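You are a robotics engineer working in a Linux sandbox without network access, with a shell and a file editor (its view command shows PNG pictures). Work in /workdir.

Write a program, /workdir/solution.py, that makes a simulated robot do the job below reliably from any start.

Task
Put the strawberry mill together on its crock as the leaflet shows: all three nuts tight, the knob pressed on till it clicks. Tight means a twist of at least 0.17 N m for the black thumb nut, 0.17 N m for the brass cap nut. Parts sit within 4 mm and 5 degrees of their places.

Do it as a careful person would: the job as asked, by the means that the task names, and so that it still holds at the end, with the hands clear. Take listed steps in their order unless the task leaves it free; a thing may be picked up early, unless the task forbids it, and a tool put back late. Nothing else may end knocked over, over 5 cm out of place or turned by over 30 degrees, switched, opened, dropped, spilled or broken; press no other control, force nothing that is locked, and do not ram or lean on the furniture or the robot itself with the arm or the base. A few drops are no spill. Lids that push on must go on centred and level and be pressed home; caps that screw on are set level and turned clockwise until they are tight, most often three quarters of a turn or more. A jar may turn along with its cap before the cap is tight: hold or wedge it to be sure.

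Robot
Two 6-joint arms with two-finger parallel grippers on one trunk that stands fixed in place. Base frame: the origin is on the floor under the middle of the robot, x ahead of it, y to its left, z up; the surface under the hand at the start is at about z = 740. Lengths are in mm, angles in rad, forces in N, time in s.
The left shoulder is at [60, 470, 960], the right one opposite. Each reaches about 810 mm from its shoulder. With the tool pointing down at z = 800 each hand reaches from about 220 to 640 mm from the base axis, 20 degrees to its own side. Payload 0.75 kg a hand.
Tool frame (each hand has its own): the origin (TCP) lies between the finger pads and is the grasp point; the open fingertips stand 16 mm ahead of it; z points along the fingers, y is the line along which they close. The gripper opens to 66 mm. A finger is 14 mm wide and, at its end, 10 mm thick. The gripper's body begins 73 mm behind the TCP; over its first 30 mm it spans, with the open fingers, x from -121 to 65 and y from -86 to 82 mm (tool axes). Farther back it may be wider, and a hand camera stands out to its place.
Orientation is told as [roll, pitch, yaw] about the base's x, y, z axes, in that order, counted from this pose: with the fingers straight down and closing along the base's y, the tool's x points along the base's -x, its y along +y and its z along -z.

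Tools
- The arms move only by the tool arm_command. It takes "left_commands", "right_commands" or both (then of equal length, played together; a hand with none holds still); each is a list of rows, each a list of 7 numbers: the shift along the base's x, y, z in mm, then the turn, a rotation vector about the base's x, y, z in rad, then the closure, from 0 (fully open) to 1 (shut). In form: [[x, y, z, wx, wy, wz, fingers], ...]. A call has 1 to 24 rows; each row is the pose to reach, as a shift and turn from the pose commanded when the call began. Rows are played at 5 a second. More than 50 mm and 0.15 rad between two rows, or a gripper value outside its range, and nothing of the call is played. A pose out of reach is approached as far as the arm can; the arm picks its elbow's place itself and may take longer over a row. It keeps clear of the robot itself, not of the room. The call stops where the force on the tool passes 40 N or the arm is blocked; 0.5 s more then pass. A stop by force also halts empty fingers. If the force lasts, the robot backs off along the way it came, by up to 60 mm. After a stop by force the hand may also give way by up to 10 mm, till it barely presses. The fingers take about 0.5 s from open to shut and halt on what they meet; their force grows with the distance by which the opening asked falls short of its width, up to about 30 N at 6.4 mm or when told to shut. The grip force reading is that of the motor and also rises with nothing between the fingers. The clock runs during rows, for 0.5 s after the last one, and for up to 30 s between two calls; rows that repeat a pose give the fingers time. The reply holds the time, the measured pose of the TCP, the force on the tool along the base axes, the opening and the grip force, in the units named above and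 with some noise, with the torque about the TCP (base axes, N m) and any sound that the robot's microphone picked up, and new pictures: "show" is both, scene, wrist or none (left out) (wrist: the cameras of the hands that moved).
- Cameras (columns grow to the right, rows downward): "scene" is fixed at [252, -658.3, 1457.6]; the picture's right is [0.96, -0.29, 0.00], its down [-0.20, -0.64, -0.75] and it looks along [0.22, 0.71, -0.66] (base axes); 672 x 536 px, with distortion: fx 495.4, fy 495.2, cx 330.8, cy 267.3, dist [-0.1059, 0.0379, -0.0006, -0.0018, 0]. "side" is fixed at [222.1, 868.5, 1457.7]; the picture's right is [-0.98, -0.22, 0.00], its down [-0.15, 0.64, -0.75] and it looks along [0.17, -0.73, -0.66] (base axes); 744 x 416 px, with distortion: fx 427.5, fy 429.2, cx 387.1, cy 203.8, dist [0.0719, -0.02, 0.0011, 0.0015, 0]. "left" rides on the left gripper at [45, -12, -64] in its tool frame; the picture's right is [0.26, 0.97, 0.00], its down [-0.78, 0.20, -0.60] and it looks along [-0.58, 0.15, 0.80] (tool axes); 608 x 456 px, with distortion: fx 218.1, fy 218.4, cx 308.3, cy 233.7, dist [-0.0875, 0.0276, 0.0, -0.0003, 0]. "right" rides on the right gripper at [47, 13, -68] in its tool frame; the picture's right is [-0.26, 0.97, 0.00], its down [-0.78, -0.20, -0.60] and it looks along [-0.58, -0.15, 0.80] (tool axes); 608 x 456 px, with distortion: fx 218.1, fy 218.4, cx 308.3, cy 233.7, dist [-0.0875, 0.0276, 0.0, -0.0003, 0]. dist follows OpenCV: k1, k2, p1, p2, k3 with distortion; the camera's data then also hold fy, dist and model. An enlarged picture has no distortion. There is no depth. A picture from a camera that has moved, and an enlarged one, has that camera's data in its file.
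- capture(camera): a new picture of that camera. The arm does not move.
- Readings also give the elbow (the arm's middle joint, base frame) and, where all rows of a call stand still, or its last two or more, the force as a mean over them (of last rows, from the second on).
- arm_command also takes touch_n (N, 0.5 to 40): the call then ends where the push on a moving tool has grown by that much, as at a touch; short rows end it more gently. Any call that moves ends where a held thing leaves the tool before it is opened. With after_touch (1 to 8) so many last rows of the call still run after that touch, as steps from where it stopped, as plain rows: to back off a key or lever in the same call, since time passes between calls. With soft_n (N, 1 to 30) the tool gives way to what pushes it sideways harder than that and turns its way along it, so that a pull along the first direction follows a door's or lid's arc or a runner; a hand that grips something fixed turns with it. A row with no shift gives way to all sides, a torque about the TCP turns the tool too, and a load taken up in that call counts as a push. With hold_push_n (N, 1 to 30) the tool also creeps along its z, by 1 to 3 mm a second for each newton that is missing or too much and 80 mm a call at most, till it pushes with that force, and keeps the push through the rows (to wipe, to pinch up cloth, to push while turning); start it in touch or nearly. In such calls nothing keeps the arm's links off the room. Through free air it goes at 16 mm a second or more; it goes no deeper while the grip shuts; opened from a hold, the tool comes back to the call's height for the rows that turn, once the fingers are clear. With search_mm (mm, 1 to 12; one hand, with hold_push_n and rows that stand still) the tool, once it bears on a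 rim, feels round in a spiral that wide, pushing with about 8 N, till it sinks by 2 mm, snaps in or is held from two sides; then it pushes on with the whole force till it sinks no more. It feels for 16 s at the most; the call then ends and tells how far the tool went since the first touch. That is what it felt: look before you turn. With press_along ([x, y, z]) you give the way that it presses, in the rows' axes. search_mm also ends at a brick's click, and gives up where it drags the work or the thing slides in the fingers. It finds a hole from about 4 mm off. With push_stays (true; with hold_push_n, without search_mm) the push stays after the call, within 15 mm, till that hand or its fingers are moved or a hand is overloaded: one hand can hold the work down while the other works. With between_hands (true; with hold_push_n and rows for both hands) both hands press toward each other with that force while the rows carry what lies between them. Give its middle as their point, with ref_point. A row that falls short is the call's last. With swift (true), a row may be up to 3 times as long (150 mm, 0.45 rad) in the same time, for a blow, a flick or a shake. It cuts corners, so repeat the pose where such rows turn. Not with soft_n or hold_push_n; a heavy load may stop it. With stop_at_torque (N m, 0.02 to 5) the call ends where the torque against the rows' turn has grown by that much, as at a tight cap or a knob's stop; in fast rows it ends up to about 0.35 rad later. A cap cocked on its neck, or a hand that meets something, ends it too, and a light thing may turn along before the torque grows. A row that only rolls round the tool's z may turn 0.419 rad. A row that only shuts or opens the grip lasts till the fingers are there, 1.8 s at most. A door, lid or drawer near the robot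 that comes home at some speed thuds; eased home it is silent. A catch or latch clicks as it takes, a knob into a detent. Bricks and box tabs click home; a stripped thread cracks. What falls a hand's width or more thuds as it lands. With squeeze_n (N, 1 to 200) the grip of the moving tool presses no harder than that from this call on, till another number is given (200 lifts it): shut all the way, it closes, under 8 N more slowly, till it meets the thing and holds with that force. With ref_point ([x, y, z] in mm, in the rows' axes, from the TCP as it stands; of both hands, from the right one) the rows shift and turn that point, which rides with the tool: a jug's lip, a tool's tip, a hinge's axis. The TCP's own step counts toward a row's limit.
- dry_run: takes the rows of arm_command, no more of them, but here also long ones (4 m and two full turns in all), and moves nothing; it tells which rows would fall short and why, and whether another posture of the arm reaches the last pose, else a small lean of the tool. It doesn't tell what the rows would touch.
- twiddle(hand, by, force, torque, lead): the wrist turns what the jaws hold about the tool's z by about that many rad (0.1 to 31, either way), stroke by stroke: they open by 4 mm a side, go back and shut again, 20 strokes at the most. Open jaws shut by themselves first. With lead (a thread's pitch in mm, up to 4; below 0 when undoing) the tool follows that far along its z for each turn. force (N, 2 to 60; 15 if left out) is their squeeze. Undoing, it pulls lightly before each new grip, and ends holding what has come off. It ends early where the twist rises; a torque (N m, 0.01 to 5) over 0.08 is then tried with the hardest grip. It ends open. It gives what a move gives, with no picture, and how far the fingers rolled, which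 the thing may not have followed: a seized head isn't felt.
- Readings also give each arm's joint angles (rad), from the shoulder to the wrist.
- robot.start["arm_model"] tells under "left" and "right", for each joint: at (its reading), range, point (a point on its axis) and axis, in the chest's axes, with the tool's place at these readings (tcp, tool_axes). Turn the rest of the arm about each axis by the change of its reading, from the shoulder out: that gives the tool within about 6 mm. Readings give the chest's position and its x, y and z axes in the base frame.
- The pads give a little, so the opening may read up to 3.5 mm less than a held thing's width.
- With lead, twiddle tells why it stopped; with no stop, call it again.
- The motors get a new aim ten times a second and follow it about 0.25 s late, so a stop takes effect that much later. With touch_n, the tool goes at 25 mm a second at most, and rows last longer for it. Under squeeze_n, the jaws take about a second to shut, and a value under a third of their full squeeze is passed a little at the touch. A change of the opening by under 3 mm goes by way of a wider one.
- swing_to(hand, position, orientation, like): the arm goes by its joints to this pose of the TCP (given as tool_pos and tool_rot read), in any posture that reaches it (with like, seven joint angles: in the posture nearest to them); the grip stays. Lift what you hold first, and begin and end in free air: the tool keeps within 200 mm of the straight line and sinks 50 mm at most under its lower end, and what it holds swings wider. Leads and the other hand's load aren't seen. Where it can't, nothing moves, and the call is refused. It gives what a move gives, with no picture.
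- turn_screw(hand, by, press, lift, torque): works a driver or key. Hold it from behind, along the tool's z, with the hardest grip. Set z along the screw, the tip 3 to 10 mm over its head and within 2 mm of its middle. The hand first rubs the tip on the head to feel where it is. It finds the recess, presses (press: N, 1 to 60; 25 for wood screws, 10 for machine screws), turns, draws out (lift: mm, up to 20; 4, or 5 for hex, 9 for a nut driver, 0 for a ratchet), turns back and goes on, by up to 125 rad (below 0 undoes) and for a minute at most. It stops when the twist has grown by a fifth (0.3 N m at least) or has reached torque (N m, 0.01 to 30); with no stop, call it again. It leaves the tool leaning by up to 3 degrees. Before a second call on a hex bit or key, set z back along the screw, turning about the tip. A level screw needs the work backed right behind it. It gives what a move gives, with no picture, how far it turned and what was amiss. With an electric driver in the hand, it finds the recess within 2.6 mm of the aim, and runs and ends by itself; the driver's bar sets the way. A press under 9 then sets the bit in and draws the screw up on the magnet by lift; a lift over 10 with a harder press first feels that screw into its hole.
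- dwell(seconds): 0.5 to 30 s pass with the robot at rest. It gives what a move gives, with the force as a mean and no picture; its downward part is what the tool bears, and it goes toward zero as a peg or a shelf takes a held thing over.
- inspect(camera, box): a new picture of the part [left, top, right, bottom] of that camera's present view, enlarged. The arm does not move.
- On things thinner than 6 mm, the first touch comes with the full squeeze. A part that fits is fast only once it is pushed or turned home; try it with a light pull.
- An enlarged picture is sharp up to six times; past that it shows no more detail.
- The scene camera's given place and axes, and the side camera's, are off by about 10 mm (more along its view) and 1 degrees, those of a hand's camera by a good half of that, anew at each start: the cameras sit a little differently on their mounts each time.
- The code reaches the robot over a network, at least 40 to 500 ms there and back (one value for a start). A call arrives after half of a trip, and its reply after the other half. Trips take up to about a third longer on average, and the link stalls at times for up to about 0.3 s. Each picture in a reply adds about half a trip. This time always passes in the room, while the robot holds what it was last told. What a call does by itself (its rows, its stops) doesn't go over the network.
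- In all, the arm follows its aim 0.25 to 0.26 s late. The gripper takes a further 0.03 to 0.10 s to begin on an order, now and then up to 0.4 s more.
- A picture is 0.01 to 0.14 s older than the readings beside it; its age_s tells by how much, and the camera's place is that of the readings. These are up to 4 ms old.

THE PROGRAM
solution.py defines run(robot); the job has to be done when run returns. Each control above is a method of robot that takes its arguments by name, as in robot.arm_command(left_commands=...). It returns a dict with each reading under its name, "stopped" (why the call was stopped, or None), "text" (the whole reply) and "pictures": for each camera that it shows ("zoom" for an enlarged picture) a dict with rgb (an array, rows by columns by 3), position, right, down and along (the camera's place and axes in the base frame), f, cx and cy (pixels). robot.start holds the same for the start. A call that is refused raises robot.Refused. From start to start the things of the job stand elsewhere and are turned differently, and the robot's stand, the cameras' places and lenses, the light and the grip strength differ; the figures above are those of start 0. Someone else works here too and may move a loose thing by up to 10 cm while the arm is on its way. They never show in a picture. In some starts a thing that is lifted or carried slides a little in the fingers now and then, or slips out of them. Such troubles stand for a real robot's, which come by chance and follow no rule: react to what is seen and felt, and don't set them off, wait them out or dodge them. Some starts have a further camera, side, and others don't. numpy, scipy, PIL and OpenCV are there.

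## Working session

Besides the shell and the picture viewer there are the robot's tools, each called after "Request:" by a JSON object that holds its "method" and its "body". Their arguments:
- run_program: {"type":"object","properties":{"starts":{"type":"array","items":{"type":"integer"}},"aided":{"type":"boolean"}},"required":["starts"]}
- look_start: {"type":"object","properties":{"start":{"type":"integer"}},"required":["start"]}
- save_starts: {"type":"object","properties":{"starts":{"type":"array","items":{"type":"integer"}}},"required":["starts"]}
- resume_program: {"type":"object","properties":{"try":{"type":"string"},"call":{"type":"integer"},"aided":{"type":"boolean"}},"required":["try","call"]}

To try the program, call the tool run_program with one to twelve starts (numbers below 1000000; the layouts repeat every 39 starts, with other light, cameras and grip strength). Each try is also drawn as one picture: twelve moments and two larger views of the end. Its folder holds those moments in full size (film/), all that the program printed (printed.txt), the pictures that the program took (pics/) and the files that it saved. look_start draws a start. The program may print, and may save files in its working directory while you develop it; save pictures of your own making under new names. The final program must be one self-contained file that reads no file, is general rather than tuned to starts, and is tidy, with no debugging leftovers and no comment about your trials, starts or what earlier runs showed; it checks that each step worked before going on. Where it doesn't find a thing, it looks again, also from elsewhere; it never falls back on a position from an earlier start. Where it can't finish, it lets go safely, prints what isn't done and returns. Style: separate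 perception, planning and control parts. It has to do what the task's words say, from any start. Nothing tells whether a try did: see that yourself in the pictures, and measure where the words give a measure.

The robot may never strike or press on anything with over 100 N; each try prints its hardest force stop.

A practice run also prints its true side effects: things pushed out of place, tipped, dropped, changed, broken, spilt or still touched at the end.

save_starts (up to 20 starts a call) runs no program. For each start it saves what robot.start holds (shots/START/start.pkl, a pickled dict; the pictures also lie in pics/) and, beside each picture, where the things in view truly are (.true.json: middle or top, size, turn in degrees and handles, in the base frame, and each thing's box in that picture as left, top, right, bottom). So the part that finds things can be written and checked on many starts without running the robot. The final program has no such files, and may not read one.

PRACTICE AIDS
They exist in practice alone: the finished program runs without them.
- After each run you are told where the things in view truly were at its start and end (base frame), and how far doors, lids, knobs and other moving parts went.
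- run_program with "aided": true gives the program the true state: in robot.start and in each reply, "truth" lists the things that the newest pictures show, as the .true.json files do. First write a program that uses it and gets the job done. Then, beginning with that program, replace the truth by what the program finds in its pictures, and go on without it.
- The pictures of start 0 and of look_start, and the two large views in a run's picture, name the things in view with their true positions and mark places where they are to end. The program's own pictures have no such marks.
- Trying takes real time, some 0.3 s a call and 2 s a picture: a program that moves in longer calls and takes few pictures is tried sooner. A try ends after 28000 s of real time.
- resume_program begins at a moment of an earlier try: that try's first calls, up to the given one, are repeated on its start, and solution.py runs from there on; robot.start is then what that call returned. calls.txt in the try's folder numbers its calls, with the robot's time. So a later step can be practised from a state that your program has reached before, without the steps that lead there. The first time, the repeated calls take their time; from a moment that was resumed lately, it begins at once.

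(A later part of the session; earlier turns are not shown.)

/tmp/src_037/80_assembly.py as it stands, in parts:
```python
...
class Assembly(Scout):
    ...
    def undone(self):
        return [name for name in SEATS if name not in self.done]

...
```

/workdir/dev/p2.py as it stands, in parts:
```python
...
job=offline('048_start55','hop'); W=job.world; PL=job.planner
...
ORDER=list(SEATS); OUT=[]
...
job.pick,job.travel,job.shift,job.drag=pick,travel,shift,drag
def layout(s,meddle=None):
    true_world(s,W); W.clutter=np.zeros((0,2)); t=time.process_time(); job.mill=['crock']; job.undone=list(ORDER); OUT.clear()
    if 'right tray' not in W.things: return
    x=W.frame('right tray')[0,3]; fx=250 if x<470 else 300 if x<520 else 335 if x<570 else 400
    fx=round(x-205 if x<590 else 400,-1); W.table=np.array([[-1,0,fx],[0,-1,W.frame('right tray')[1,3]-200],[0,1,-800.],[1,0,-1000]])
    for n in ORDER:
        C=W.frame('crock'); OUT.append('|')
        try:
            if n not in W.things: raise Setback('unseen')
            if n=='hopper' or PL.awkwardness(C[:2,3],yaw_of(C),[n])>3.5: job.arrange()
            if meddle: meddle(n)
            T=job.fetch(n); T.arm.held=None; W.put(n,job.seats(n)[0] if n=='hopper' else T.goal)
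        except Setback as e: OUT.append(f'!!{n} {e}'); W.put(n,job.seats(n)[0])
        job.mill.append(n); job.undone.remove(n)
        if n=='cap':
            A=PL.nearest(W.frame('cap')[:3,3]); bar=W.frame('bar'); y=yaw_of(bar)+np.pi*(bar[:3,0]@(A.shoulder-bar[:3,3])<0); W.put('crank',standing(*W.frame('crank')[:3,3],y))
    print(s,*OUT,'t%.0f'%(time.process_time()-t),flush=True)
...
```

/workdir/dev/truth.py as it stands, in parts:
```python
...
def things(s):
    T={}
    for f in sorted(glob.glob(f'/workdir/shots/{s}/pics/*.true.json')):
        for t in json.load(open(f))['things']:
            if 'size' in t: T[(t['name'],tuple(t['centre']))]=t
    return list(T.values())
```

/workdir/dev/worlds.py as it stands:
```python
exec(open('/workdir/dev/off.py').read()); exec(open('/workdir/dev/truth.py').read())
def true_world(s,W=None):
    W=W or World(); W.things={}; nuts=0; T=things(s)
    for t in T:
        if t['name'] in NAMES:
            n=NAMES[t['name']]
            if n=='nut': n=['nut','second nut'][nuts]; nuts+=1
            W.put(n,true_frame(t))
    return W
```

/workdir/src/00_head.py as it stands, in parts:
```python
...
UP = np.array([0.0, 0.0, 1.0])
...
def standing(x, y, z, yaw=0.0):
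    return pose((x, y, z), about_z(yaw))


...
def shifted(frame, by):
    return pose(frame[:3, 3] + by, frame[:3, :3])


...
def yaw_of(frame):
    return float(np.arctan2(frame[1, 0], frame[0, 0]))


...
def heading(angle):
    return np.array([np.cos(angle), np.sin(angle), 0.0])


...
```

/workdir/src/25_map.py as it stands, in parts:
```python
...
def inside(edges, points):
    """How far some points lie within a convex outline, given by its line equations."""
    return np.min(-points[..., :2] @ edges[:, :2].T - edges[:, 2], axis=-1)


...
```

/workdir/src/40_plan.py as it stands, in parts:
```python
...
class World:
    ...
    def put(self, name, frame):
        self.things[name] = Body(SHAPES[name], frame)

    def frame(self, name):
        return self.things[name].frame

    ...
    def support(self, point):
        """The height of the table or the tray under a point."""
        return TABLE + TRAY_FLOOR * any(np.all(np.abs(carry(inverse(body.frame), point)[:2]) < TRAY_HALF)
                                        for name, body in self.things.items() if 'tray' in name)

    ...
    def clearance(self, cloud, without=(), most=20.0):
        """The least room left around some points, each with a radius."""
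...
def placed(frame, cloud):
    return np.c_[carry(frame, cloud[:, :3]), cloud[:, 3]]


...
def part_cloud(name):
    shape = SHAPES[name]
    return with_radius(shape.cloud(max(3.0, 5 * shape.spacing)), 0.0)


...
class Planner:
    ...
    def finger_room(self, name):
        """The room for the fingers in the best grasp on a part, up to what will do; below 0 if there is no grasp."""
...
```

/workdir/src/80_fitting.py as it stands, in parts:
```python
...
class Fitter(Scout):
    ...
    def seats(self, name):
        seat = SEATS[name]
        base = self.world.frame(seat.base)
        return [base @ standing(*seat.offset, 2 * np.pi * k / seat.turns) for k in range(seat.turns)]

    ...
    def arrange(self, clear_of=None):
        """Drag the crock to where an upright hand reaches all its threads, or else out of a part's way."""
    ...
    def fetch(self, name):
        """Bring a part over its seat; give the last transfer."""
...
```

```bash
cd /workdir; python - <<'E'
s=open('dev/p2.py').read()
s=s.replace("except Setback as e: OUT.append(f'!!{n} {e}');","except Setback as e: pickle.dump((n,{k:b.frame for k,b in W.things.items()},W.table,list(job.mill),list(job.undone)),open(f'/tmp/dead_{s}_{n[:3]}_{os.environ.get(\"SEED\",0)}.pkl','wb')); OUT.append(f'!!{n} {e}');")
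s=s.replace("def layout(s,meddle=None):\n","def layout(s,meddle=None):\n    global rng; rng=np.random.default_rng(s+100*int(os.environ.get('SEED',0)))\n")
open('dev/p2.py','w').write(s)
E
cat > dev/p5.py <<'E'
# quick dead-end census: only the moved part is fetched
src=open('/workdir/dev/p2.py').read(); exec(src[:src.index('def layout')])
seed=int(os.environ.get('SEED',0)); bad=tot=0
for s in map(int,sys.argv[1:]):
    rng=np.random.default_rng(s+100*seed); true_world(s,W)
    if 'right tray' not in W.things or any(n not in W.things for n in ORDER): continue
    x=W.frame('right tray')[0,3]; fx=round(x-205 if x<590 else 400,-1); W.clutter=np.zeros((0,2))
    W.table=np.array([[-1,0,fx],[0,-1,W.frame('right tray')[1,3]-200],[0,1,-800.],[1,0,-1000]]); job.mill=['crock']; job.undone=list(ORDER); job.arrange()
    for n in ORDER:
        keep=dict(W.things)
        for rep in range(6):
            for _ in range(200):
                p=keep[n].frame[:3,3]+rng.uniform(40,110)*heading(rng.uniform(0,6.3)); F=standing(*p[:2],W.support(p),yaw_of(keep[n].frame)+rng.uniform(-.5,.5))
                cl=placed(shifted(F,6*UP),part_cloud(n))
                if W.clearance(cl,[n])>5.5 and inside(W.table,cl[:,:3]).min()>2: break
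            else: continue
            W.put(n,F); tot+=1
            if PL.finger_room(n)<0:
                OUT.clear(); state=(n,{k:b.frame for k,b in W.things.items()},W.table,list(job.mill),list(job.undone))
                try: T=job.fetch(n); T.arm.held=None
                except Setback as e: bad+=1; pickle.dump(state,open(f'/tmp/dead_{s}_{n[:3]}{rep}_{seed}.pkl','wb')); print(s,n,p.round(),*OUT,flush=True)
            W.things=dict(keep)
        W.put(n,job.seats(n)[0]); job.mill.append(n); job.undone.remove(n)
print('dead',bad,'of',tot)
E
rm -f /tmp/dead_*; (OMP_NUM_THREADS=1 timeout 560 python dev/p5.py $(seq 0 2 27) > /tmp/p2a.txt 2>&1 &  OMP_NUM_THREADS=1 timeout 560 python dev/p5.py $(seq 1 2 27) > /tmp/p2b.txt 2>&1; wait); cat /tmp/p2?.txt | cut -c1-120
```

```text
2 bar [425.   9. 756.] kno:r24/0.7 cap:l12/0.7 kno:l0/0.1 ->[322, 284]125
6 knob [ 700. -108.  740.]
8 bar [ 597. -213.  756.] ->[434, -68]1 ->[434, -148]-19 ->[434, -68]1 ->[434, -148]-19 ->[434, -68]1 ->[434, -148]-19 -
8 bar [ 591. -216.  756.] ->[434, -68]1 ->[434, -140]-19 ->[434, -68]1 ->[434, -140]-19 ->[434, -68]1 ->[434, -140]-19 -
10 knob [693. -53. 740.] ->[482, 33]-1 ->[482, 132]-1
10 knob [716. -63. 740.] ->[482, 33]-1 ->[482, 132]-1
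10 knob [674. -32. 740.] ->[482, 33]-1 ->[482, 132]-1
10 knob [676. -77. 740.] ->[482, 33]-1 ->[482, 132]-1 kno:r50/4.0 kno:r12/0.3 kno:r12/0.2 kno:r12/0.2
10 knob [680. -59. 740.] ->[482, 33]-1 ->[482, 132]-1
14 second nut [753. -94. 740.]
14 second nut [728. -96. 740.]
14 knob [ 825. -423.  740.]
14 knob [ 792. -309.  740.]
18 bar [424. -35. 756.] nut:r0/0.1
20 knob [ 769. -127.  740.]
20 knob [687. -83. 740.] ->[434, -68]165 ->[434, -140]165 ->[434, -68]165 ->[434, -140]165 ->[434, -68]165 ->[434, -140]
22 bar [501. -87. 756.] cap:r24/1.0
dead 17 of 678
1 cap [ 728. -113.  740.]
1 cap [709. -83. 740.]
7 crank [755.  59. 740.]
9 paddle [668.  19. 740.]
9 paddle [691.  22. 740.]
9 bar [ 501. -145.  756.] cap:r12/0.6
11 crank [755. -67. 740.]
11 crank [718. -80. 740.]
11 crank [681. -29. 740.]
15 bar [ 493. -141.  756.] nut:r24/1.1 kno:r0/0.4 ->[314, 108]-176
15 nut [662. -34. 740.]
17 cap [695. -89. 740.]
17 cap [633.   0. 740.] ->[434, 25]16 ->[434, -100]16
19 bar [ 507. -103.  756.]
21 cap [651. -33. 744.]
23 nut [ 784. -315.  740.]
23 nut [ 783. -282.  740.]
dead 17 of 742
```

```bash
cd /workdir; ls; wc -l src/*; cat dev/build.sh; cat dev/main.py; cat dev/harness.py | head -80
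```

```text
__pycache__
dev
pics
runs
shots
solution.py
src
start0
view
   125 src/00_head.py
   187 src/10_shape.py
   173 src/15_parts.py
   352 src/20_fit.py
   146 src/25_map.py
   126 src/30_kinematics.py
    91 src/32_calibrate.py
   540 src/40_plan.py
   259 src/50_arm.py
   287 src/60_skills.py
   174 src/70_scout.py
   301 src/80_fitting.py
   219 src/85_fastening.py
    99 src/90_job.py
  3079 total
#!/bin/bash
# build.sh [dev driver ...]: without drivers, the final program (lines marked #dev are left out)
cd /workdir
if [ $# = 0 ]; then cat src/*.py | grep -v '#dev$' > solution.py; else cat src/*.py "$@" > solution.py; fi
python -m py_compile solution.py && wc -l solution.py
def main(robot):
    job=begin(robot,Assembly)
    job.build()
    if not job.undone: job.touch_up()
    job.stand_down()
    print('undone',job.undone,job.link.readings['time'])


import pickle, traceback, os, sys, time
np.set_printoptions(linewidth=200,suppress=True,precision=2)
NAMES={'stoneware crock':'crock','mill hopper':'hopper','sieve disc':'sieve','mill paddle':'paddle','red bridge bar':'bar','mill crank':'crank','black thumb nut':'nut','brass cap nut':'cap','red crank knob':'knob','yellow hopper tray':'left tray','yellow crank tray':'right tray','mill leaflet':'leaflet'}
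SIX=np.array([1,1,1,57.3,57.3,57.3])
def true_frame(t):
    F=standing(t['centre'][0],t['centre'][1],t['foot_top_z'][0],t['yaw']*DEG)
    if 'tray' in t['name']: return F@standing(0,0,0,np.pi/2)
    if 'leaflet' in t['name']: return F@standing(0,0,0,np.pi/2)@pose([-96,0,0])
    return F@pose([-26.7,0,0]) if t['name']=='mill crank' else F
LOG=open('log.txt','w')
def log(*a): print(f'[{REC.count()}]',*[(round(x,2) if isinstance(x,float) else x) for x in a],file=LOG,flush=True)
class Recorder:
    def __init__(s,robot,offset=0):
        s._r=robot; s.start=robot.start; s.Refused=robot.Refused; s.log=[('start',{},s._strip(robot.start))]; s.offset=offset; s.truth=robot.start.get('truth',[])
    def count(s): return s.offset+len(s.log)-1
    def _strip(s,r):
        r=dict(r); r['pictures']={k:{a:b for a,b in p.items() if a!='rgb'} for k,p in r.get('pictures',{}).items()}
        return r
    def __getattr__(s,name):
        def f(**k):
            r=getattr(s._r,name)(**k); s.log.append((name,k,s._strip(r)))
            if r.get('truth'): s.truth=r['truth']
            if r.get('stopped'): log('STOPPED',name,r['stopped'])
            for l in r['text'].split('\n'):
                if 'sound' in l or 'heard' in l or 'click' in l or 'thud' in l: log('SOUND',l)
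            return r
        return f
    def save(s): pickle.dump(s.log,open('rec.pkl','wb'))
def overlay(pic,bodies=(),blockers=(),text=''):
    im=(255*(pic.rgb[:,:,::-1]/255.)**0.75).astype(np.uint8)
    if len(bodies):
        P=visible_edges(pic,bodies,blockers,300)[:,:3]
        for u,v in np.round(pic.project(P)).astype(int): im[min(v,im.shape[0]-1),max(u-1,0):u+1]=(0,255,0)
    cv2.putText(im,text,(3,14),0,.5,(0,0,0),3); cv2.putText(im,text,(3,14),0,.5,(255,255,255),1)
    return im
def shape_name(shape):
    return next((n for n,s in SHAPES.items() if s is shape),None) or ('finger',next(k for k,s in FINGERS.items() if s is shape))
_locate=locate
def locate(picture,bodies,blockers,doubt,**k):
    t=time.process_time(); fit=_locate(picture,bodies,blockers,doubt); names='+'.join(shape_name(b.shape) for b in bodies)
    d=difference(np.eye(4),fit.move,bodies[0].middle)*SIX
    log('locate',names,fit.score,fit.count,d.round(1),time.process_time()-t)
    tag=f'fit{REC.count():04d}_{names}'
    while os.path.exists(tag+'.jpg'): tag+='_'
    cv2.imwrite(tag+'.jpg',overlay(picture,[b.moved(fit.move) for b in bodies],blockers,f'{REC.count()} {names} {fit.score:.2f} {fit.count}'),[1,92])
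    pickle.dump(dict(pic={k:v for k,v in vars(picture).items() if k not in('_tones','rgb')},png=cv2.imencode('.png',picture.rgb)[1].tobytes(),bodies=[(shape_name(b.shape),b.frame) for b in bodies],blockers=[(shape_name(b.shape),b.frame) for b in blockers],doubt=vars(doubt),move=fit.move,score=fit.score),open(tag+'.pkl','wb'))
    return fit
def snapshot(job,tag):
    if tag=='map': log('world',{n:b.frame[:3,3].round().tolist() for n,b in job.world.things.items()})
    plain=lambda o,skip:{k:v for k,v in vars(o).items() if k not in skip}
    pickle.dump(dict(call=REC.count(),start=FIRST,readings={k:v for k,v in job.link.readings.items() if k!='pictures'},
        job=plain(job,('link','arms','world','planner','pictures','latest')),
        world=plain(job.world,('things',)),things={n:b.frame for n,b in job.world.things.items()},
        arms=[(plain(a,('link','chain','calibration','lens','friction')),plain(a.calibration,('chain',))) for a in job.arms],friction=[vars(a.friction) for a in job.arms]),open(f'ck_{tag}.pkl','wb'))
    log('checkpoint',tag,'t',job.link.readings.get('time'),'cpu',round(time.process_time()),'MB',__import__('resource').getrusage(0).ru_maxrss//1024,time.strftime('%H:%M'))
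def resumed(robot): return len(robot.start.get('pictures',()))<3
def begin(robot,cls,resume=None):
    global REC,FIRST
    if resume is None and resumed(robot):
        import glob
        found=[]
        for f in sorted(glob.glob('/workdir/runs/*/ck_*.pkl'))[::-1]:
            if f.split('/')[3]<'041': break
            r=pickle.load(open(f,'rb'))['readings']
            found.append((round(sum(norm(np.subtract(r[k],robot.start[k])) for k in('left_tool_pos','right_tool_pos','left_finger_gap','right_finger_gap')),0),-os.path.getmtime(f),f))
        d,_,f=min(found); resume=f.split('/')[3],f.split('ck_')[1][:-4]; print('resumed',resume,d)
    if resume is None:
        REC=Recorder(robot); FIRST={k:v for k,v in robot.start.items() if k!='pictures'}; FIRST['pictures']={k:{**p,'rgb':np.zeros_like(p['rgb'][:,:,:1])} for k,p in robot.start['pictures'].items() if k in('left','right')}
        return cls(REC)
    ck=pickle.load(open(f'/workdir/runs/{resume[0]}/ck_{resume[1]}.pkl','rb')); FIRST=ck['start']
    REC=Recorder(robot,ck['call']); now=robot.start; REC.start=FIRST; job=cls(REC)
    job.link.readings.update(ck['readings']); job.link.readings.update(now)
    vars(job).update(ck['job']); vars(job.world).update(ck['world'])
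    for n,F in ck['things'].items(): job.world.put(n,F)
    for a,(d,c) in zip(job.arms,ck['arms']): vars(a).update(d); vars(a.calibration).update(c); a.take_readings()
    for a,f in zip(job.arms,ck.get('friction',())): vars(a.friction).update(f)
    return job
def truths(name=None):
```

```bash
cd /workdir; cat src/00_head.py src/40_plan.py
```

```text
"""Assemble the strawberry mill on its crock.

The file has five parts: geometry, the parts' shapes, perception, control and
planning, followed by the job itself.  Lengths are in mm, angles in rad.  A pose
is a 4 x 4 matrix; a part's frame has its origin in the middle of its underside
and z up.
"""
import collections
import contextlib
import copy
import functools
import itertools

import cv2
import numpy as np
from scipy import ndimage
from scipy.spatial import ConvexHull, cKDTree
from scipy.spatial.transform import Rotation

# =============================================================================
# Geometry
# =============================================================================

DEG = np.pi / 180
UP = np.array([0.0, 0.0, 1.0])
FINGERS_DOWN = np.diag([-1.0, 1.0, -1.0])


def unit(v):
    v = np.asarray(v, float)
    return v / np.maximum(np.linalg.norm(v, axis=-1, keepdims=True), 1e-9)


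def norm(v):
    return float(np.linalg.norm(v))


def wrap(angle, period=2 * np.pi):
    return (angle + period / 2) % period - period / 2


def turn(vector):
    """Rotation matrix of a rotation vector."""
    return cv2.Rodrigues(np.asarray(vector, float))[0]


def turn_of(matrix):
    """Rotation vector of a rotation matrix."""
    return Rotation.from_matrix(matrix[:3, :3]).as_rotvec()


def about_z(angle):
    return turn([0, 0, angle])


def turn_between(a, b):
    """The smallest rotation that takes direction a to direction b."""
    a, b = unit(a), unit(b)
    axis = np.cross(a, b)
    return turn(unit(axis) * np.arctan2(norm(axis), a @ b))


def pose(position=(0, 0, 0), rotation=None):
    result = np.eye(4)
    result[:3, 3] = position
    if rotation is not None:
        result[:3, :3] = rotation
    return result


def standing(x, y, z, yaw=0.0):
    return pose((x, y, z), about_z(yaw))


def inverse(frame):
    return pose(-frame[:3, :3].T @ frame[:3, 3], frame[:3, :3].T)


def carry(frame, points):
    """Points given in a frame, expressed in that frame's parent."""
    return np.asarray(points, float) @ frame[:3, :3].T + frame[:3, 3]


def shifted(frame, by):
    return pose(frame[:3, 3] + by, frame[:3, :3])


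def turned_about(frame, point, rotation):
    return pose(point + rotation @ (frame[:3, 3] - point), rotation @ frame[:3, :3])


def move_about(centre, vector):
    """The move made of a shift and a turn about centre."""
    rotation = turn(vector[3:])
    return pose(centre + vector[:3] - rotation @ centre, rotation)


def difference(frame, goal, centre):
    """The shift and the turn about centre that take a frame to its goal."""
    move = goal @ inverse(frame)
    return np.r_[carry(move, centre) - centre, turn_of(move)]


def yaw_of(frame):
    return float(np.arctan2(frame[1, 0], frame[0, 0]))


def tilt_of(frame):
    return float(np.arccos(np.clip(frame[2, 2], -1, 1)))


def heading(angle):
    return np.array([np.cos(angle), np.sin(angle), 0.0])


def bearing(vector):
    return float(np.arctan2(vector[1], vector[0]))


def interpolated(at, marks, rows):
    return np.array([np.interp(at, marks, column) for column in rows.T])


def skew(v):
    return np.array([[0, -v[2], v[1]], [v[2], 0, -v[0]], [-v[1], v[0], 0]])


# =============================================================================
# Planning
# =============================================================================

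TIP = 16.0              # how far the fingertips stand ahead of the TCP
FINGER_HALF = 7.0       # half a finger's width
FULL_GAP = 66.0
SET_DOWN_RISE = 25.0
HOVER = 45.0            # how far from a grasp the hand stops to look
CROCK_RADIUS = 69.0
UPRIGHT_REACH = 552.0   # how far from its shoulder an upright hand can work on the mill
SCREWS = ('nut', 'second nut', 'cap')
UPRIGHT = (*SCREWS, 'knob')     # the parts that only an upright hand can put on
ANY_LEAN = np.pi
AMPLE_ROOM, SCANT_ROOM = 7.0, 3.5   # between a finger and its surroundings
NUDGE = 18.0            # how far a part is slid in one go


class World:
    """Where everything stands."""

    def __init__(self):
        self.things = {}    # name -> Body; a held part is not among them
        self.table = None   # the edges of the table top, as line equations
        self.clutter = np.zeros((0, 2))     # points where nothing is to be put down

    def put(self, name, frame):
        self.things[name] = Body(SHAPES[name], frame)

    def frame(self, name):
        return self.things[name].frame

    def others(self, *names):
        return [body for name, body in self.things.items() if name not in names]

    def support(self, point):
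        """The height of the table or the tray under a point."""
        return TABLE + TRAY_FLOOR * any(np.all(np.abs(carry(inverse(body.frame), point)[:2]) < TRAY_HALF)
                                        for name, body in self.things.items() if 'tray' in name)

    def grounded(self, name, frame):
        """A part's pose, lifted if it was measured to lie deeper than what bears it."""
        points = SHAPES[name].cloud(5.0)
        lowest = frame[2, 3] + np.min(points @ frame[2, :3]) - points[:, 2].min()
        return shifted(frame, max(self.support(frame[:3, 3]) - lowest, 0) * UP)

    def floor_plan(self, *without):
        """Everything but the trays' floors, seen from above, as a search tree."""
        clouds = {name: carry(b.frame, b.shape.cloud(5.0)) for name, b in self.things.items() if name not in without}
        return cKDTree(np.vstack([points[points[:, 2] > TABLE + TRAY_FLOOR + 4] if 'tray' in name else points
                                  for name, points in clouds.items()])[:, :2])

    def move(self, names, move):
        for name in names:
            self.things[name] = self.things[name].moved(move)

    def clearance(self, cloud, without=(), most=20.0):
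        """The least room left around some points, each with a radius."""
        points, radii = cloud[:, :3], cloud[:, 3]
        low, high, least = points.min(0), points.max(0), min(most, np.min(points[:, 2] - radii) - TABLE)
        for body in self.others(*without):
            tree = body.shape.surface()
            centre = carry(body.frame, (tree.mins + tree.maxes) / 2)
            if norm(centre - np.clip(centre, low, high)) < norm(tree.maxes - tree.mins) / 2 + most + radii.max():
                least = min(least, np.min(body.distances(points, most + radii.max()) - radii))
        return least


def box_cloud(low, high, spacing):
    axes = [np.linspace(a, b, int((b - a) / spacing) + 2) for a, b in zip(low, high)]
    points = np.stack(np.meshgrid(*axes), -1).reshape(-1, 3)
    return points[np.any((points == low) | (points == high), axis=1)]


def with_radius(points, radius):
    return np.c_[points, np.broadcast_to(radius, len(points))]


def finger_cloud(side):
    """The room that a finger takes up.  Its end is blunter than it looks."""
    end, root = box_cloud((-FINGER_HALF, 0, -8), (FINGER_HALF, 10, TIP), 3), FINGERS[side].cloud(6.0)
    return np.vstack([with_radius(end * (1, side, 1), 0.0), with_radius(root[root[:, 2] <= -8], 2.0)])


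FINGER_CLOUDS = {side: finger_cloud(side) for side in FINGERS}
PALM_CLOUD = with_radius(np.vstack([box_cloud((-26, -86, -105), (26, 86, -73), 10),
                                    box_cloud((-121, -25, -115), (-26, 25, -73), 10),
                                    box_cloud((26, -32, -105), (65, 32, -66), 10),
                                    box_cloud((-32, -32, -230), (32, 32, -105), 16)]), 5.0)


def placed(frame, cloud):
    return np.c_[carry(frame, cloud[:, :3]), cloud[:, 3]]


def hand_cloud(gap):
    return np.vstack([PALM_CLOUD] + [cloud + (0, side * gap / 2, 0, 0) for side, cloud in FINGER_CLOUDS.items()])


def sweep_cloud(opening, width):
    """The open hand, and the room that its fingertips pass through as they shut on a part."""
    return np.vstack([hand_cloud(opening)] + [cloud[cloud[:, 2] > 6] + (0, side * gap / 2, 0, 0)
                                              for gap in np.arange(width + 5, opening - 2, 8)
                                              for side, cloud in FINGER_CLOUDS.items()])


def forearm_cloud(arm, joints):
    elbow, _, wrist = arm.chain.forward(joints)[2][2:5]
    return with_radius(wrist + np.outer(np.arange(0, 200, 25), unit(elbow - wrist)), 38.0)


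def part_cloud(name):
    shape = SHAPES[name]
    return with_radius(shape.cloud(max(3.0, 5 * shape.spacing)), 0.0)


def pointing(yaw, lean, sway=0.0):
    """The tool's axes when it leans out along a compass direction, its camera on the inner side."""
    return about_z(yaw) @ turn([sway, -lean, 0]) @ FINGERS_DOWN


class Grasp:
    """A way to hold a part: the tool's pose in the part's frame, and the part's width there."""

    def __init__(self, centre, yaw, lean, width, bite, cost=0.0, pad=2.5):
        axes = pointing(yaw, lean)
        lift = bite * (np.cos(lean) - 1) + (FINGER_HALF + 0.5) * abs(np.sin(lean)) - pad * np.sin(lean)
        self.tool = pose(np.array(centre) + max(lift, 0) * UP - axes @ (pad, 0, TIP - bite), axes)
        self.width, self.lean, self.cost = width, lean, cost + 2.0 * lean ** 2


def grasps_of(name):
    """The ways to hold a part that stands as it does in the mill."""
    around, both = np.arange(24) * 15 * DEG, (0, np.pi)
    leans = np.array([0, 12, 24, 35, 43, 50]) * DEG
    either = np.array([0, 12, 24, 35, 45, -12, -24]) * DEG
    if name == 'crock':
        return [Grasp((k * 91, 0, 102), yaw, lean, 43.8, 9) for k in (1, -1) for yaw in both for lean in either]
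    if name == 'hopper':
        return [Grasp((k * STUD_X, 0, 54.4), yaw + np.pi / 2, lean, 5.8, 5)
                for k in (1, -1) for yaw in both for lean in either]
    if name == 'bar':
        return [Grasp((x, 0, 3), yaw, lean, 26, bite, 0.1 / bite + abs(x) / 16)
                for x in (0, 24, -24) for yaw in both for lean in either for bite in (6, 2)]
    if name == 'crank':
        return ([Grasp((26, 0, 4.5), yaw, lean, 20.2, 3) for yaw in both for lean in either]
                + [Grasp((CRANK_ARM, 0, 17), yaw, lean, 8, 6, 2.5, 0) for yaw in around for lean in leans])
    height, width, bite = dict(sieve=(12, 11, 7), paddle=(42, 12, 10), nut=(9.5, 25, 4), cap=(11, 23, 5),
                               knob=(22, 22, 10))[name.split()[-1]]
    return [Grasp((0, 0, height), yaw, lean, width, bite, pad=2.5 * np.sin(lean)) for yaw in around for lean in leans]


CRANK_HOLD = Grasp((53, 0, 5.8), np.pi, 80 * DEG, 18.6, 6)


def strain(arm, joints):
    """How awkward a posture is."""
    wrist = carry(arm.chain.forward(joints)[0], WRIST)
    return (max(0.0, norm(wrist - arm.shoulder) - 540) ** 2 / 4000 + 0.5 * joints[3] ** 2
            + 0.05 * joints[5] ** 2 + 3 * max(0.0, 0.7 - abs(joints[4])) ** 2 + 12 * max(0.0, joints[1] - 1.1))


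class Station:
    """A pose at which an arm can open or shut its fingers on a part."""

    def __init__(self, arm, tool, above, opening, room, cost):
        self.arm, self.tool, self.above, self.opening = arm, tool, above, opening
        self.room, self.cost = room, cost   # room is what the fingers have to spare beside them


class Transfer:
    """A part's way in one hand from where it is to a goal."""

    def __init__(self, name, grasp, pick, place, goal):
        self.name, self.grasp, self.pick, self.place, self.goal = name, grasp, pick, place, goal
        self.arm, self.cost = pick.arm, grasp.cost + pick.cost + place.cost


def within_reach(arm, tool):
    return norm(carry(tool, WRIST) - arm.shoulder) < ARM_STRETCH + 10


def leg(arm, start, end):
    """Joint waypoints from one posture to another.  As far as it can, the wrist keeps a held part level."""
    if not arm.held:
        return [end]
    plain = np.linspace(start, end, int(np.abs(end - start).max() / 0.15) + 2)
    tools = [arm.chain.forward(joints)[0] for joints in plain]
    ups = [tool[:3, :3] @ arm.grip[:3, 2] for tool in tools]
    fixes = [turn_of(turn_between(up, wanted)) for up, wanted in zip(ups, np.linspace(ups[0], ups[-1], len(ups)))]
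    for share in (1, 0.8, 0.6, 0.4) if max(map(norm, fixes)) > 2 * DEG else ():
        path = [start]
        for tool, fix, step in zip(tools[1:], fixes[1:], np.diff(plain, axis=0)):
            joints = arm.chain.solve(turned_about(tool, carry(tool, WRIST), turn(share * fix)), path[-1] + step)
            if joints is None or joints[4] < 0.1 or not arm.chain.allows(joints) or np.abs(joints - path[-1]).max() > 0.6:
                break
            path.append(joints)
        else:
            return path[1:]
    return [end]


class Planner:
    """Chooses grasps, places and ways through the room."""

    def __init__(self, world, arms):
        self.world, self.arms = world, arms
        self.shunned = []   # the parts' names and the stations at which picking them went wrong

    def station(self, arm, name, frame, grasp, rise=None, without=()):
        """Check a grasp on a part at frame.  The hand comes along its fingers, or straight down from rise."""
        frame = self.world.grounded(name, frame)
        tool = frame @ grasp.tool
        above = tool @ pose((0, 0, -HOVER)) if rise is None else shifted(tool, rise * UP)
        postures = []
        for stop in (tool, above, shifted(tool, 25 * UP)):
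            postures.append(arm.calibration.joints_for(stop))
            if postures[-1] is None:
                return None
        if self.world.clearance(forearm_cloud(arm, postures[0]), [name]) < 5:
            return None
        best, part = None, Body(SHAPES[name], frame)
        for extra in (22, 14, 8, 5):
            opening = min(grasp.width + extra, FULL_GAP)
            hand, cloud = placed(tool, hand_cloud(opening)), placed(tool, sweep_cloud(opening, grasp.width))
            if (np.min(part.distances(hand[:, :3], 12) - hand[:, 3]) < 0.3
                    or self.world.clearance(cloud, [name, *without], 5) < 0.3
                    or self.world.clearance(placed(above, hand_cloud(opening)), [name, *without], 5) < 4):
                continue
            room = self.world.clearance(cloud + (0, 0, 5, 0), [name, *without], AMPLE_ROOM)
            crowding = 0.12 * (AMPLE_ROOM - room) ** 2
            if best is None or crowding + (4 / extra) ** 2 < best.cost:
                best = Station(arm, tool, above, opening, room, crowding + (4 / extra) ** 2)
            if crowding < 0.05:
                break
        if best is not None:
            best.cost += max(strain(arm, joints) for joints in postures)
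            best.cost += sum(n == name and s.arm is arm and norm(turn_of(inverse(s.tool) @ tool)) < 20 * DEG
                             and norm(s.tool[:3, 3] - tool[:3, 3]) < 30 for n, s in self.shunned)
        return best

    def transfer(self, name, start, goals, rise, lean=ANY_LEAN, limit=np.inf, arms=None):
        """The best way to bring a part from start to one of the goals in one go, or None."""
        best = None
        if any(self.world.clearance(placed(shifted(start, up * UP), part_cloud(name)), [name], 3) < 2 for up in (40, 70, 100)):
< truncated lines 373-430 >
...gaps.get)

    def nearest(self, point):
        return min(self.arms, key=lambda arm: norm(point - arm.shoulder))

    def spots(self, name, arms, avoid):
        """Free places for a part, each in all its turns; first those that suit the arms and are far from some points."""
        world, footprint = self.world, part_cloud(name)[::7, :3]
        plan, avoid = cKDTree(np.vstack([world.floor_plan(name).data, world.clutter])), cKDTree(np.array(avoid)[:, :2])
        grid = np.stack(np.meshgrid(np.arange(200, 700, 10), np.arange(-600, 600, 10), TABLE), -1).reshape(-1, 3)
        grid = grid[(inside(world.table, grid) > 35) & (plan.query(grid[:, :2])[0] > 28)]
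        away = avoid.query(grid[:, :2])[0] - np.linalg.norm(footprint[:, :2], axis=1).max()
        cost = 1.5 * np.maximum(160 - away, 0) + np.maximum(50 - plan.query(grid[:, :2])[0], 0)
        for arm, weight in arms:
            distance = np.linalg.norm((grid - arm.shoulder)[:, :2], axis=1)
            cost = cost + weight * np.maximum(distance - 530, 0) + np.maximum(300 - distance, 0) + 0.02 * distance
        found = []
        for point in grid[away > 90][np.argsort(cost[away > 90])]:
            if all(norm(point - other) > 35 for other in found):
                frames = [standing(*point[:2], world.support(point), yaw) for yaw in np.arange(12) * 30 * DEG]
                frames = [f for f in frames if plan.query(carry(f, footprint)[:, :2])[0].min() > 15
                          and inside(world.table, carry(f, footprint)).min() > 15]
                if frames:
                    found.append(point)
                    yield frames

    def relay(self, name, goals, rise, lean, limit=np.inf):
        """The first leg of the best way to bring a part to a goal by way of a free spot, or None.

        The first leg is the less delicate one, so its cost counts half.
        """
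        start, best = self.world.frame(name), None
        giver, taker = self.nearest(start[:3, 3]), self.nearest(goals[0][:3, 3])
        spots = self.spots(name, [(giver, 1), (taker, 1 if lean == ANY_LEAN else 3)], [self.world.frame('crock')[:3, 3]])
        spots = (frames for frames in spots if norm(frames[0][:3, 3] - start[:3, 3]) > 30)
        for count, frames in enumerate(itertools.islice(spots, 10)):
            for choice in [[frame] for frame in frames] if name in ('bar', 'crank') else [frames]:
                second = self.transfer(name, choice[0], goals, rise, lean, limit, [taker])
                first = second and self.transfer(name, start, choice, SET_DOWN_RISE, limit=2 * (limit - second.cost))
                if first:
                    best, limit = first, first.cost / 2 + second.cost - 0.1
            if best and (count > 1 or limit < 1.5):
                break
        return best

    def next_leg(self, name, goals, rise, lean):
        """The transfer that takes a part to one of the goals, or else to a spot from where that is easier."""
        if self.finger_room(name) < 0:
            return None
        start = self.world.frame(name)
        direct = self.transfer(name, start, goals, rise, lean, 8.0)
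        if direct and direct.cost < 2.4:
            return direct
        return (self.relay(name, goals, rise, lean, direct.cost - 0.4 if direct else np.inf) or direct
                or lean and self.transfer(name, start, goals, rise) or self.relay(name, goals, rise, ANY_LEAN))

    def aside(self, name, taker, avoid):
        """The best way to move a part away from some points, to where an arm can take it later; or None."""
        if self.finger_room(name) < 0:
            return None
        start, best = self.world.frame(name), None
        spots = self.spots(name, [(self.nearest(start[:3, 3]), 1), (taker, 2)], avoid)
        for frames in itertools.islice(spots, 10):
            best = self.transfer(name, start, frames, SET_DOWN_RISE, limit=best.cost - 1 if best else np.inf) or best
            if best and best.cost < 2.4:
                break
        return best

    def resting_place(self, arm, avoid):
        """Where an arm can put down what it holds, and how far it may open there; at worst straight below."""
        grasp = copy.copy(grasps_of(arm.held)[0])
        grasp.tool, grasp.width = inverse(arm.grip), arm.gap + 1
        for frames in itertools.islice(self.spots(arm.held, [(arm, 3)], avoid), 30):
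            places = [(frame, self.station(arm, arm.held, frame, grasp, SET_DOWN_RISE)) for frame in frames]
            places = [(station.cost + norm(turn_of(station.tool @ inverse(arm.tool))), frame, station.opening)
                      for frame, station in places if station]
            if places:
                return min(places, key=lambda place: place[0])[1:]
        return shifted(arm.load, -35 * UP), arm.gap + 10

    def awkwardness(self, places, yaws, steps):
        """How ill a crock at these places and turns suits the screwing that is still to be done."""
        shoulders = np.array([arm.shoulder[:2] for arm in self.arms])

        def reach(points):
            distance = np.linalg.norm(points[..., None, :] - shoulders, axis=-1).min(-1)
            return (np.maximum(distance - 490, 0) / 50) ** 2 + 0.5 * np.maximum(distance - UPRIGHT_REACH, 0)

        cost = reach(places) + 0 * yaws
        for name, side in (('nut', 1), ('second nut', -1)):
            if name in steps:
                stud = reach(places + side * STUD_X * np.stack([np.cos(yaws), np.sin(yaws)], -1))
                cost = cost + (stud if name == steps[0] else np.minimum(stud, 4))
        if 'cap' in steps:
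            holder = shoulders[np.linalg.norm(places[..., None, :] - shoulders, axis=-1).argmax(-1)] - places
            off_bar = np.abs(wrap(np.arctan2(holder[..., 1], holder[..., 0]) - yaws, np.pi))
            cost = cost + (np.maximum(50 * DEG - off_bar, 0) / (20 * DEG)) ** 2
            cost = cost + (np.maximum(np.abs(np.linalg.norm(holder, axis=-1) - 690) - 80, 0) / 40) ** 2
        return cost

    def workplace(self, steps, mill, clear_of=None):
        """The best pose to drag the crock to, with the parts in its way; None if it stands well enough.

        With clear_of, what counts most is that a hand can get at that part.
        """
        world, start = self.world, self.world.frame('crock')
        here, yaws = start[:2, 3], yaw_of(start) + np.arange(-9, 9) * 10 * DEG
        small = [name for name in world.things if name.split()[-1] in LOOKS and name not in mill + ['hopper', 'bar']]
        grid = np.stack(np.meshgrid(np.arange(250, 620, 8.0), np.arange(-300, 300, 8.0)), -1).reshape(-1, 2)
        grid = np.vstack([here, grid[inside(world.table, grid) > 78]])
        ways = here + (grid - here)[:, None] * np.linspace(0, 1, 12)[:, None]
        room = world.floor_plan(*mill, *small).query(ways)[0]
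        free = room.min(1) >= min(CROCK_RADIUS + 6, room[0, 0] - 1)
        cost = 0.002 * np.linalg.norm(grid - here, axis=1) + (np.maximum(95 - room[:, -1], 0) / 25) ** 2
        blocking = {}
        for name in small:
            gaps = cKDTree(placed(world.frame(name), part_cloud(name))[:, :2]).query(ways)[0]
            blocking[name] = (gaps.min(1) < min(CROCK_RADIUS + 15, gaps[0, 0] - 1)) | (gaps[:, -1] < min(125, gaps[0, 0] - 1))
            cost += blocking[name] * (0.8 + 2 * (gaps[0, 0] < 110))
            cost += 0.3 * (grid[:, 1] * world.frame(name)[1, 3] < 0) * (name in UPRIGHT)
        awkwardness = self.awkwardness(grid[:, None], yaws, steps)
        if clear_of:
            part = world.frame(clear_of)[:3, 3]
            approach = np.linspace(part, part + 130 * unit(self.nearest(part).shoulder - part), 8)[:, :2]
            cost += (np.maximum(210 - cKDTree(approach).query(grid)[0], 0) / 25) ** 2 + 50 * blocking.get(clear_of, 0)
            awkwardness = np.minimum(awkwardness, 6)
        cost = cost[:, None] + awkwardness + 0.3 * np.abs(yaws - yaw_of(start))
        k, j = np.unravel_index(np.argmin(np.where(free[:, None], cost, np.inf)), cost.shape)
        log('workplace', grid[k], yaws[j] / DEG, cost[k, j], 'now', cost[0, 9], self.awkwardness(grid[k], yaws[j], steps))  #dev
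        if cost[0, 9] < cost[k, j] + 1:
            return None
        return standing(*grid[k], start[2, 3], yaws[j]), [name for name in small if blocking[name][k]]

    def drag(self, goal, mill):
        """The hold that takes the crock farthest on its way to a pose, or None."""
        start = self.world.frame('crock')
        way, best = difference(start, goal, start[:3, 3]), None
        for arm, grasp in itertools.product(self.arms, grasps_of('crock')):
            pick = self.station(arm, 'crock', start, grasp, without=mill)
            for share in (1, 0.8, 0.6, 0.4) if pick else ():
                end = move_about(start[:3, 3], share * way) @ start
                place = self.station(arm, 'crock', end, grasp, without=mill)
                if place and arm.line(end @ grasp.tool, start @ grasp.tool):
                    plan = Transfer('crock', grasp, pick, place, end)
                    plan.cost += 8 * (1 - share) - unit(grasp.tool[:2, 3] @ start[:2, :2].T) @ way[:2] / 200
                    best = plan if best is None or plan.cost < best.cost else best
                    break
        return best

    def bar_hold(self):
        """The best grasp on the bar of the finished mill, with its station; or None."""
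        grasps = [Grasp((x, 0, 3), yaw, lean * DEG, 26, 4) for x in (36, -36) for yaw in (0, np.pi) for lean in (0, 12, 24)]
        holds = [(grasp, self.station(arm, 'bar', self.world.frame('bar'), grasp)) for grasp in grasps for arm in self.arms]
        return min((hold for hold in holds if hold[1]), key=lambda hold: hold[0].cost + hold[1].cost, default=None)

    def crank_turn(self, arm, axis_frame):
        """The turn of the crank at which an arm can best hold it from the side."""
        shaft, bar = axis_frame[:3, 3], yaw_of(self.world.frame('bar'))
        towards = bearing(arm.shoulder - shaft)

        def cost(yaw):
            stops = [standing(*shaft, yaw) @ CRANK_HOLD.tool @ pose((0, 0, -back)) for back in (0, 100)]
            return (abs(wrap(yaw - towards)) + 4 * max(0.0, 55 * DEG - abs(wrap(yaw - bar, np.pi)))
                    + 10 * any(arm.calibration.joints_for(tool) is None for tool in stops))
        return min(towards + spaced(45 * DEG, 5 * DEG), key=cost)

    def route(self, arm, goal):
        """The legs of a way to a tool pose: up, across and down, no higher than need be.  None if there is none."""
        cloud = hand_cloud(arm.gap)
        if arm.held:
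            cloud = np.vstack([cloud, placed(arm.grip, part_cloud(arm.held))])

        def room(joints):
            return self.world.clearance(np.vstack([placed(arm.calibration.tool(joints), cloud), forearm_cloud(arm, joints)]), most=16)

        def passable(a, b, given, margin, growth):
            """Whether a leg keeps a margin; less will do near its ends, where only so much room is given."""
            span = difference(arm.calibration.tool(a), arm.calibration.tool(b), arm.calibration.tool(a)[:3, 3])
            length = norm(span[:3]) + 150 * np.abs(a - b).max()
            shares, path = np.linspace(0, 1, int(length / 18) + 2), np.array([a, *leg(arm, a, b)])
            for share in shares[np.argsort(np.abs(shares - 0.5))]:
                allowed = min(margin, given[0] + growth * share * length, given[1] + growth * (1 - share) * length)
                if room(interpolated(share, np.linspace(0, 1, len(path)), path)) < allowed - 1:
                    return False
            return True

        @functools.cache
        def raised(which, height, margin):
            """Joints over the start or the end; at full stretch the hand comes inward or leans out as it rises."""
            tool = arm.calibration.tool(ends[which])
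            out = unit((tool[:3, 3] - arm.shoulder) * (1, 1, 0))
            for inward, lean in ((0, 0), (20, 0), (40, 0), (0, 0.15), (70, 0), (0, 0.3)):
                joints = arm.calibration.joints_for(pose(tool[:3, 3] + height * UP - inward * out,
                                                         turn(lean * np.cross(out, UP)) @ tool[:3, :3]))
                if joints is not None and passable(ends[which], joints, (rooms[which], margin), margin, 0):
                    return joints
            return None

        ends = arm.joints, arm.calibration.joints_for(goal)
        if ends[1] is None:
            return None
        rooms = [room(joints) for joints in ends]
        heights = sorted(itertools.product((0, 25, 60, 100, 150, 200), repeat=2), key=sum)
        for (across, rising), (up, down) in itertools.product(((14, 14), (9, 2)), heights):
            first, last = raised(0, up, rising) if up else ends[0], raised(1, down, rising) if down else ends[1]
            if (first is not None and last is not None
                    and passable(first, last, (across if up else rooms[0], across if down else rooms[1]), across, 0.2)):
                corners = [ends[0]] + [first] * bool(up) + [last] * bool(down) + [ends[1]]
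                return [leg(arm, a, b) for a, b in zip(corners, corners[1:])]
        return None

    def viewpoint(self, arm, point, distance=170.0, lean=10 * DEG, sway=0.0, roll=0.0):
        """A free tool pose from which the camera sees a point beyond the fingertips, or None."""
        for back, extra in itertools.product((0, 40, 80), np.arange(0, 60, 5) * DEG):
            axes = pointing(bearing(point - arm.shoulder), lean + extra, sway) @ about_z(-roll)
            tool = pose(point - axes @ (-10, arm.calibration.mount[1, 3], distance + back), axes)
            if arm.calibration.joints_for(tool) is not None and self.world.clearance(placed(tool, hand_cloud(FULL_GAP))) > 15:
                return tool
        return None

    def vantage(self, arm, bodies, blockers):
        """A tool pose nearby from which the held part leaves the camera a good view of some bodies."""
        cloud = np.vstack([hand_cloud(arm.gap), placed(arm.grip, part_cloud(arm.held))])
        room, best = min(self.world.clearance(placed(arm.tool, cloud)), 10), (np.inf, arm.tool)
        for aside, count, up in ((0, 1, 0), (35, 8, 10), (65, 8, 30)):
            for way in np.arange(count) * 2 * np.pi / count:
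                tool = shifted(arm.tool, aside * heading(way) + up * UP)
                if aside and (not arm.line(tool) or self.world.clearance(placed(tool, cloud)) < room):
                    continue
                held = [Body(SHAPES[arm.held], shifted(tool @ arm.grip, 4 * heading(k * np.pi / 2))) for k in range(4)]
                blur = vagueness(arm.lens_at(tool), bodies, fingers_at(tool, arm.gap) + held + blockers)
                best = min(best, (blur + aside / 300, tool), key=lambda found: found[0])
            if best[0] < 0.9:
                break
        log('vantage', best[0], (best[1] - arm.tool)[:3, 3].round())  #dev
        return best[1]
```

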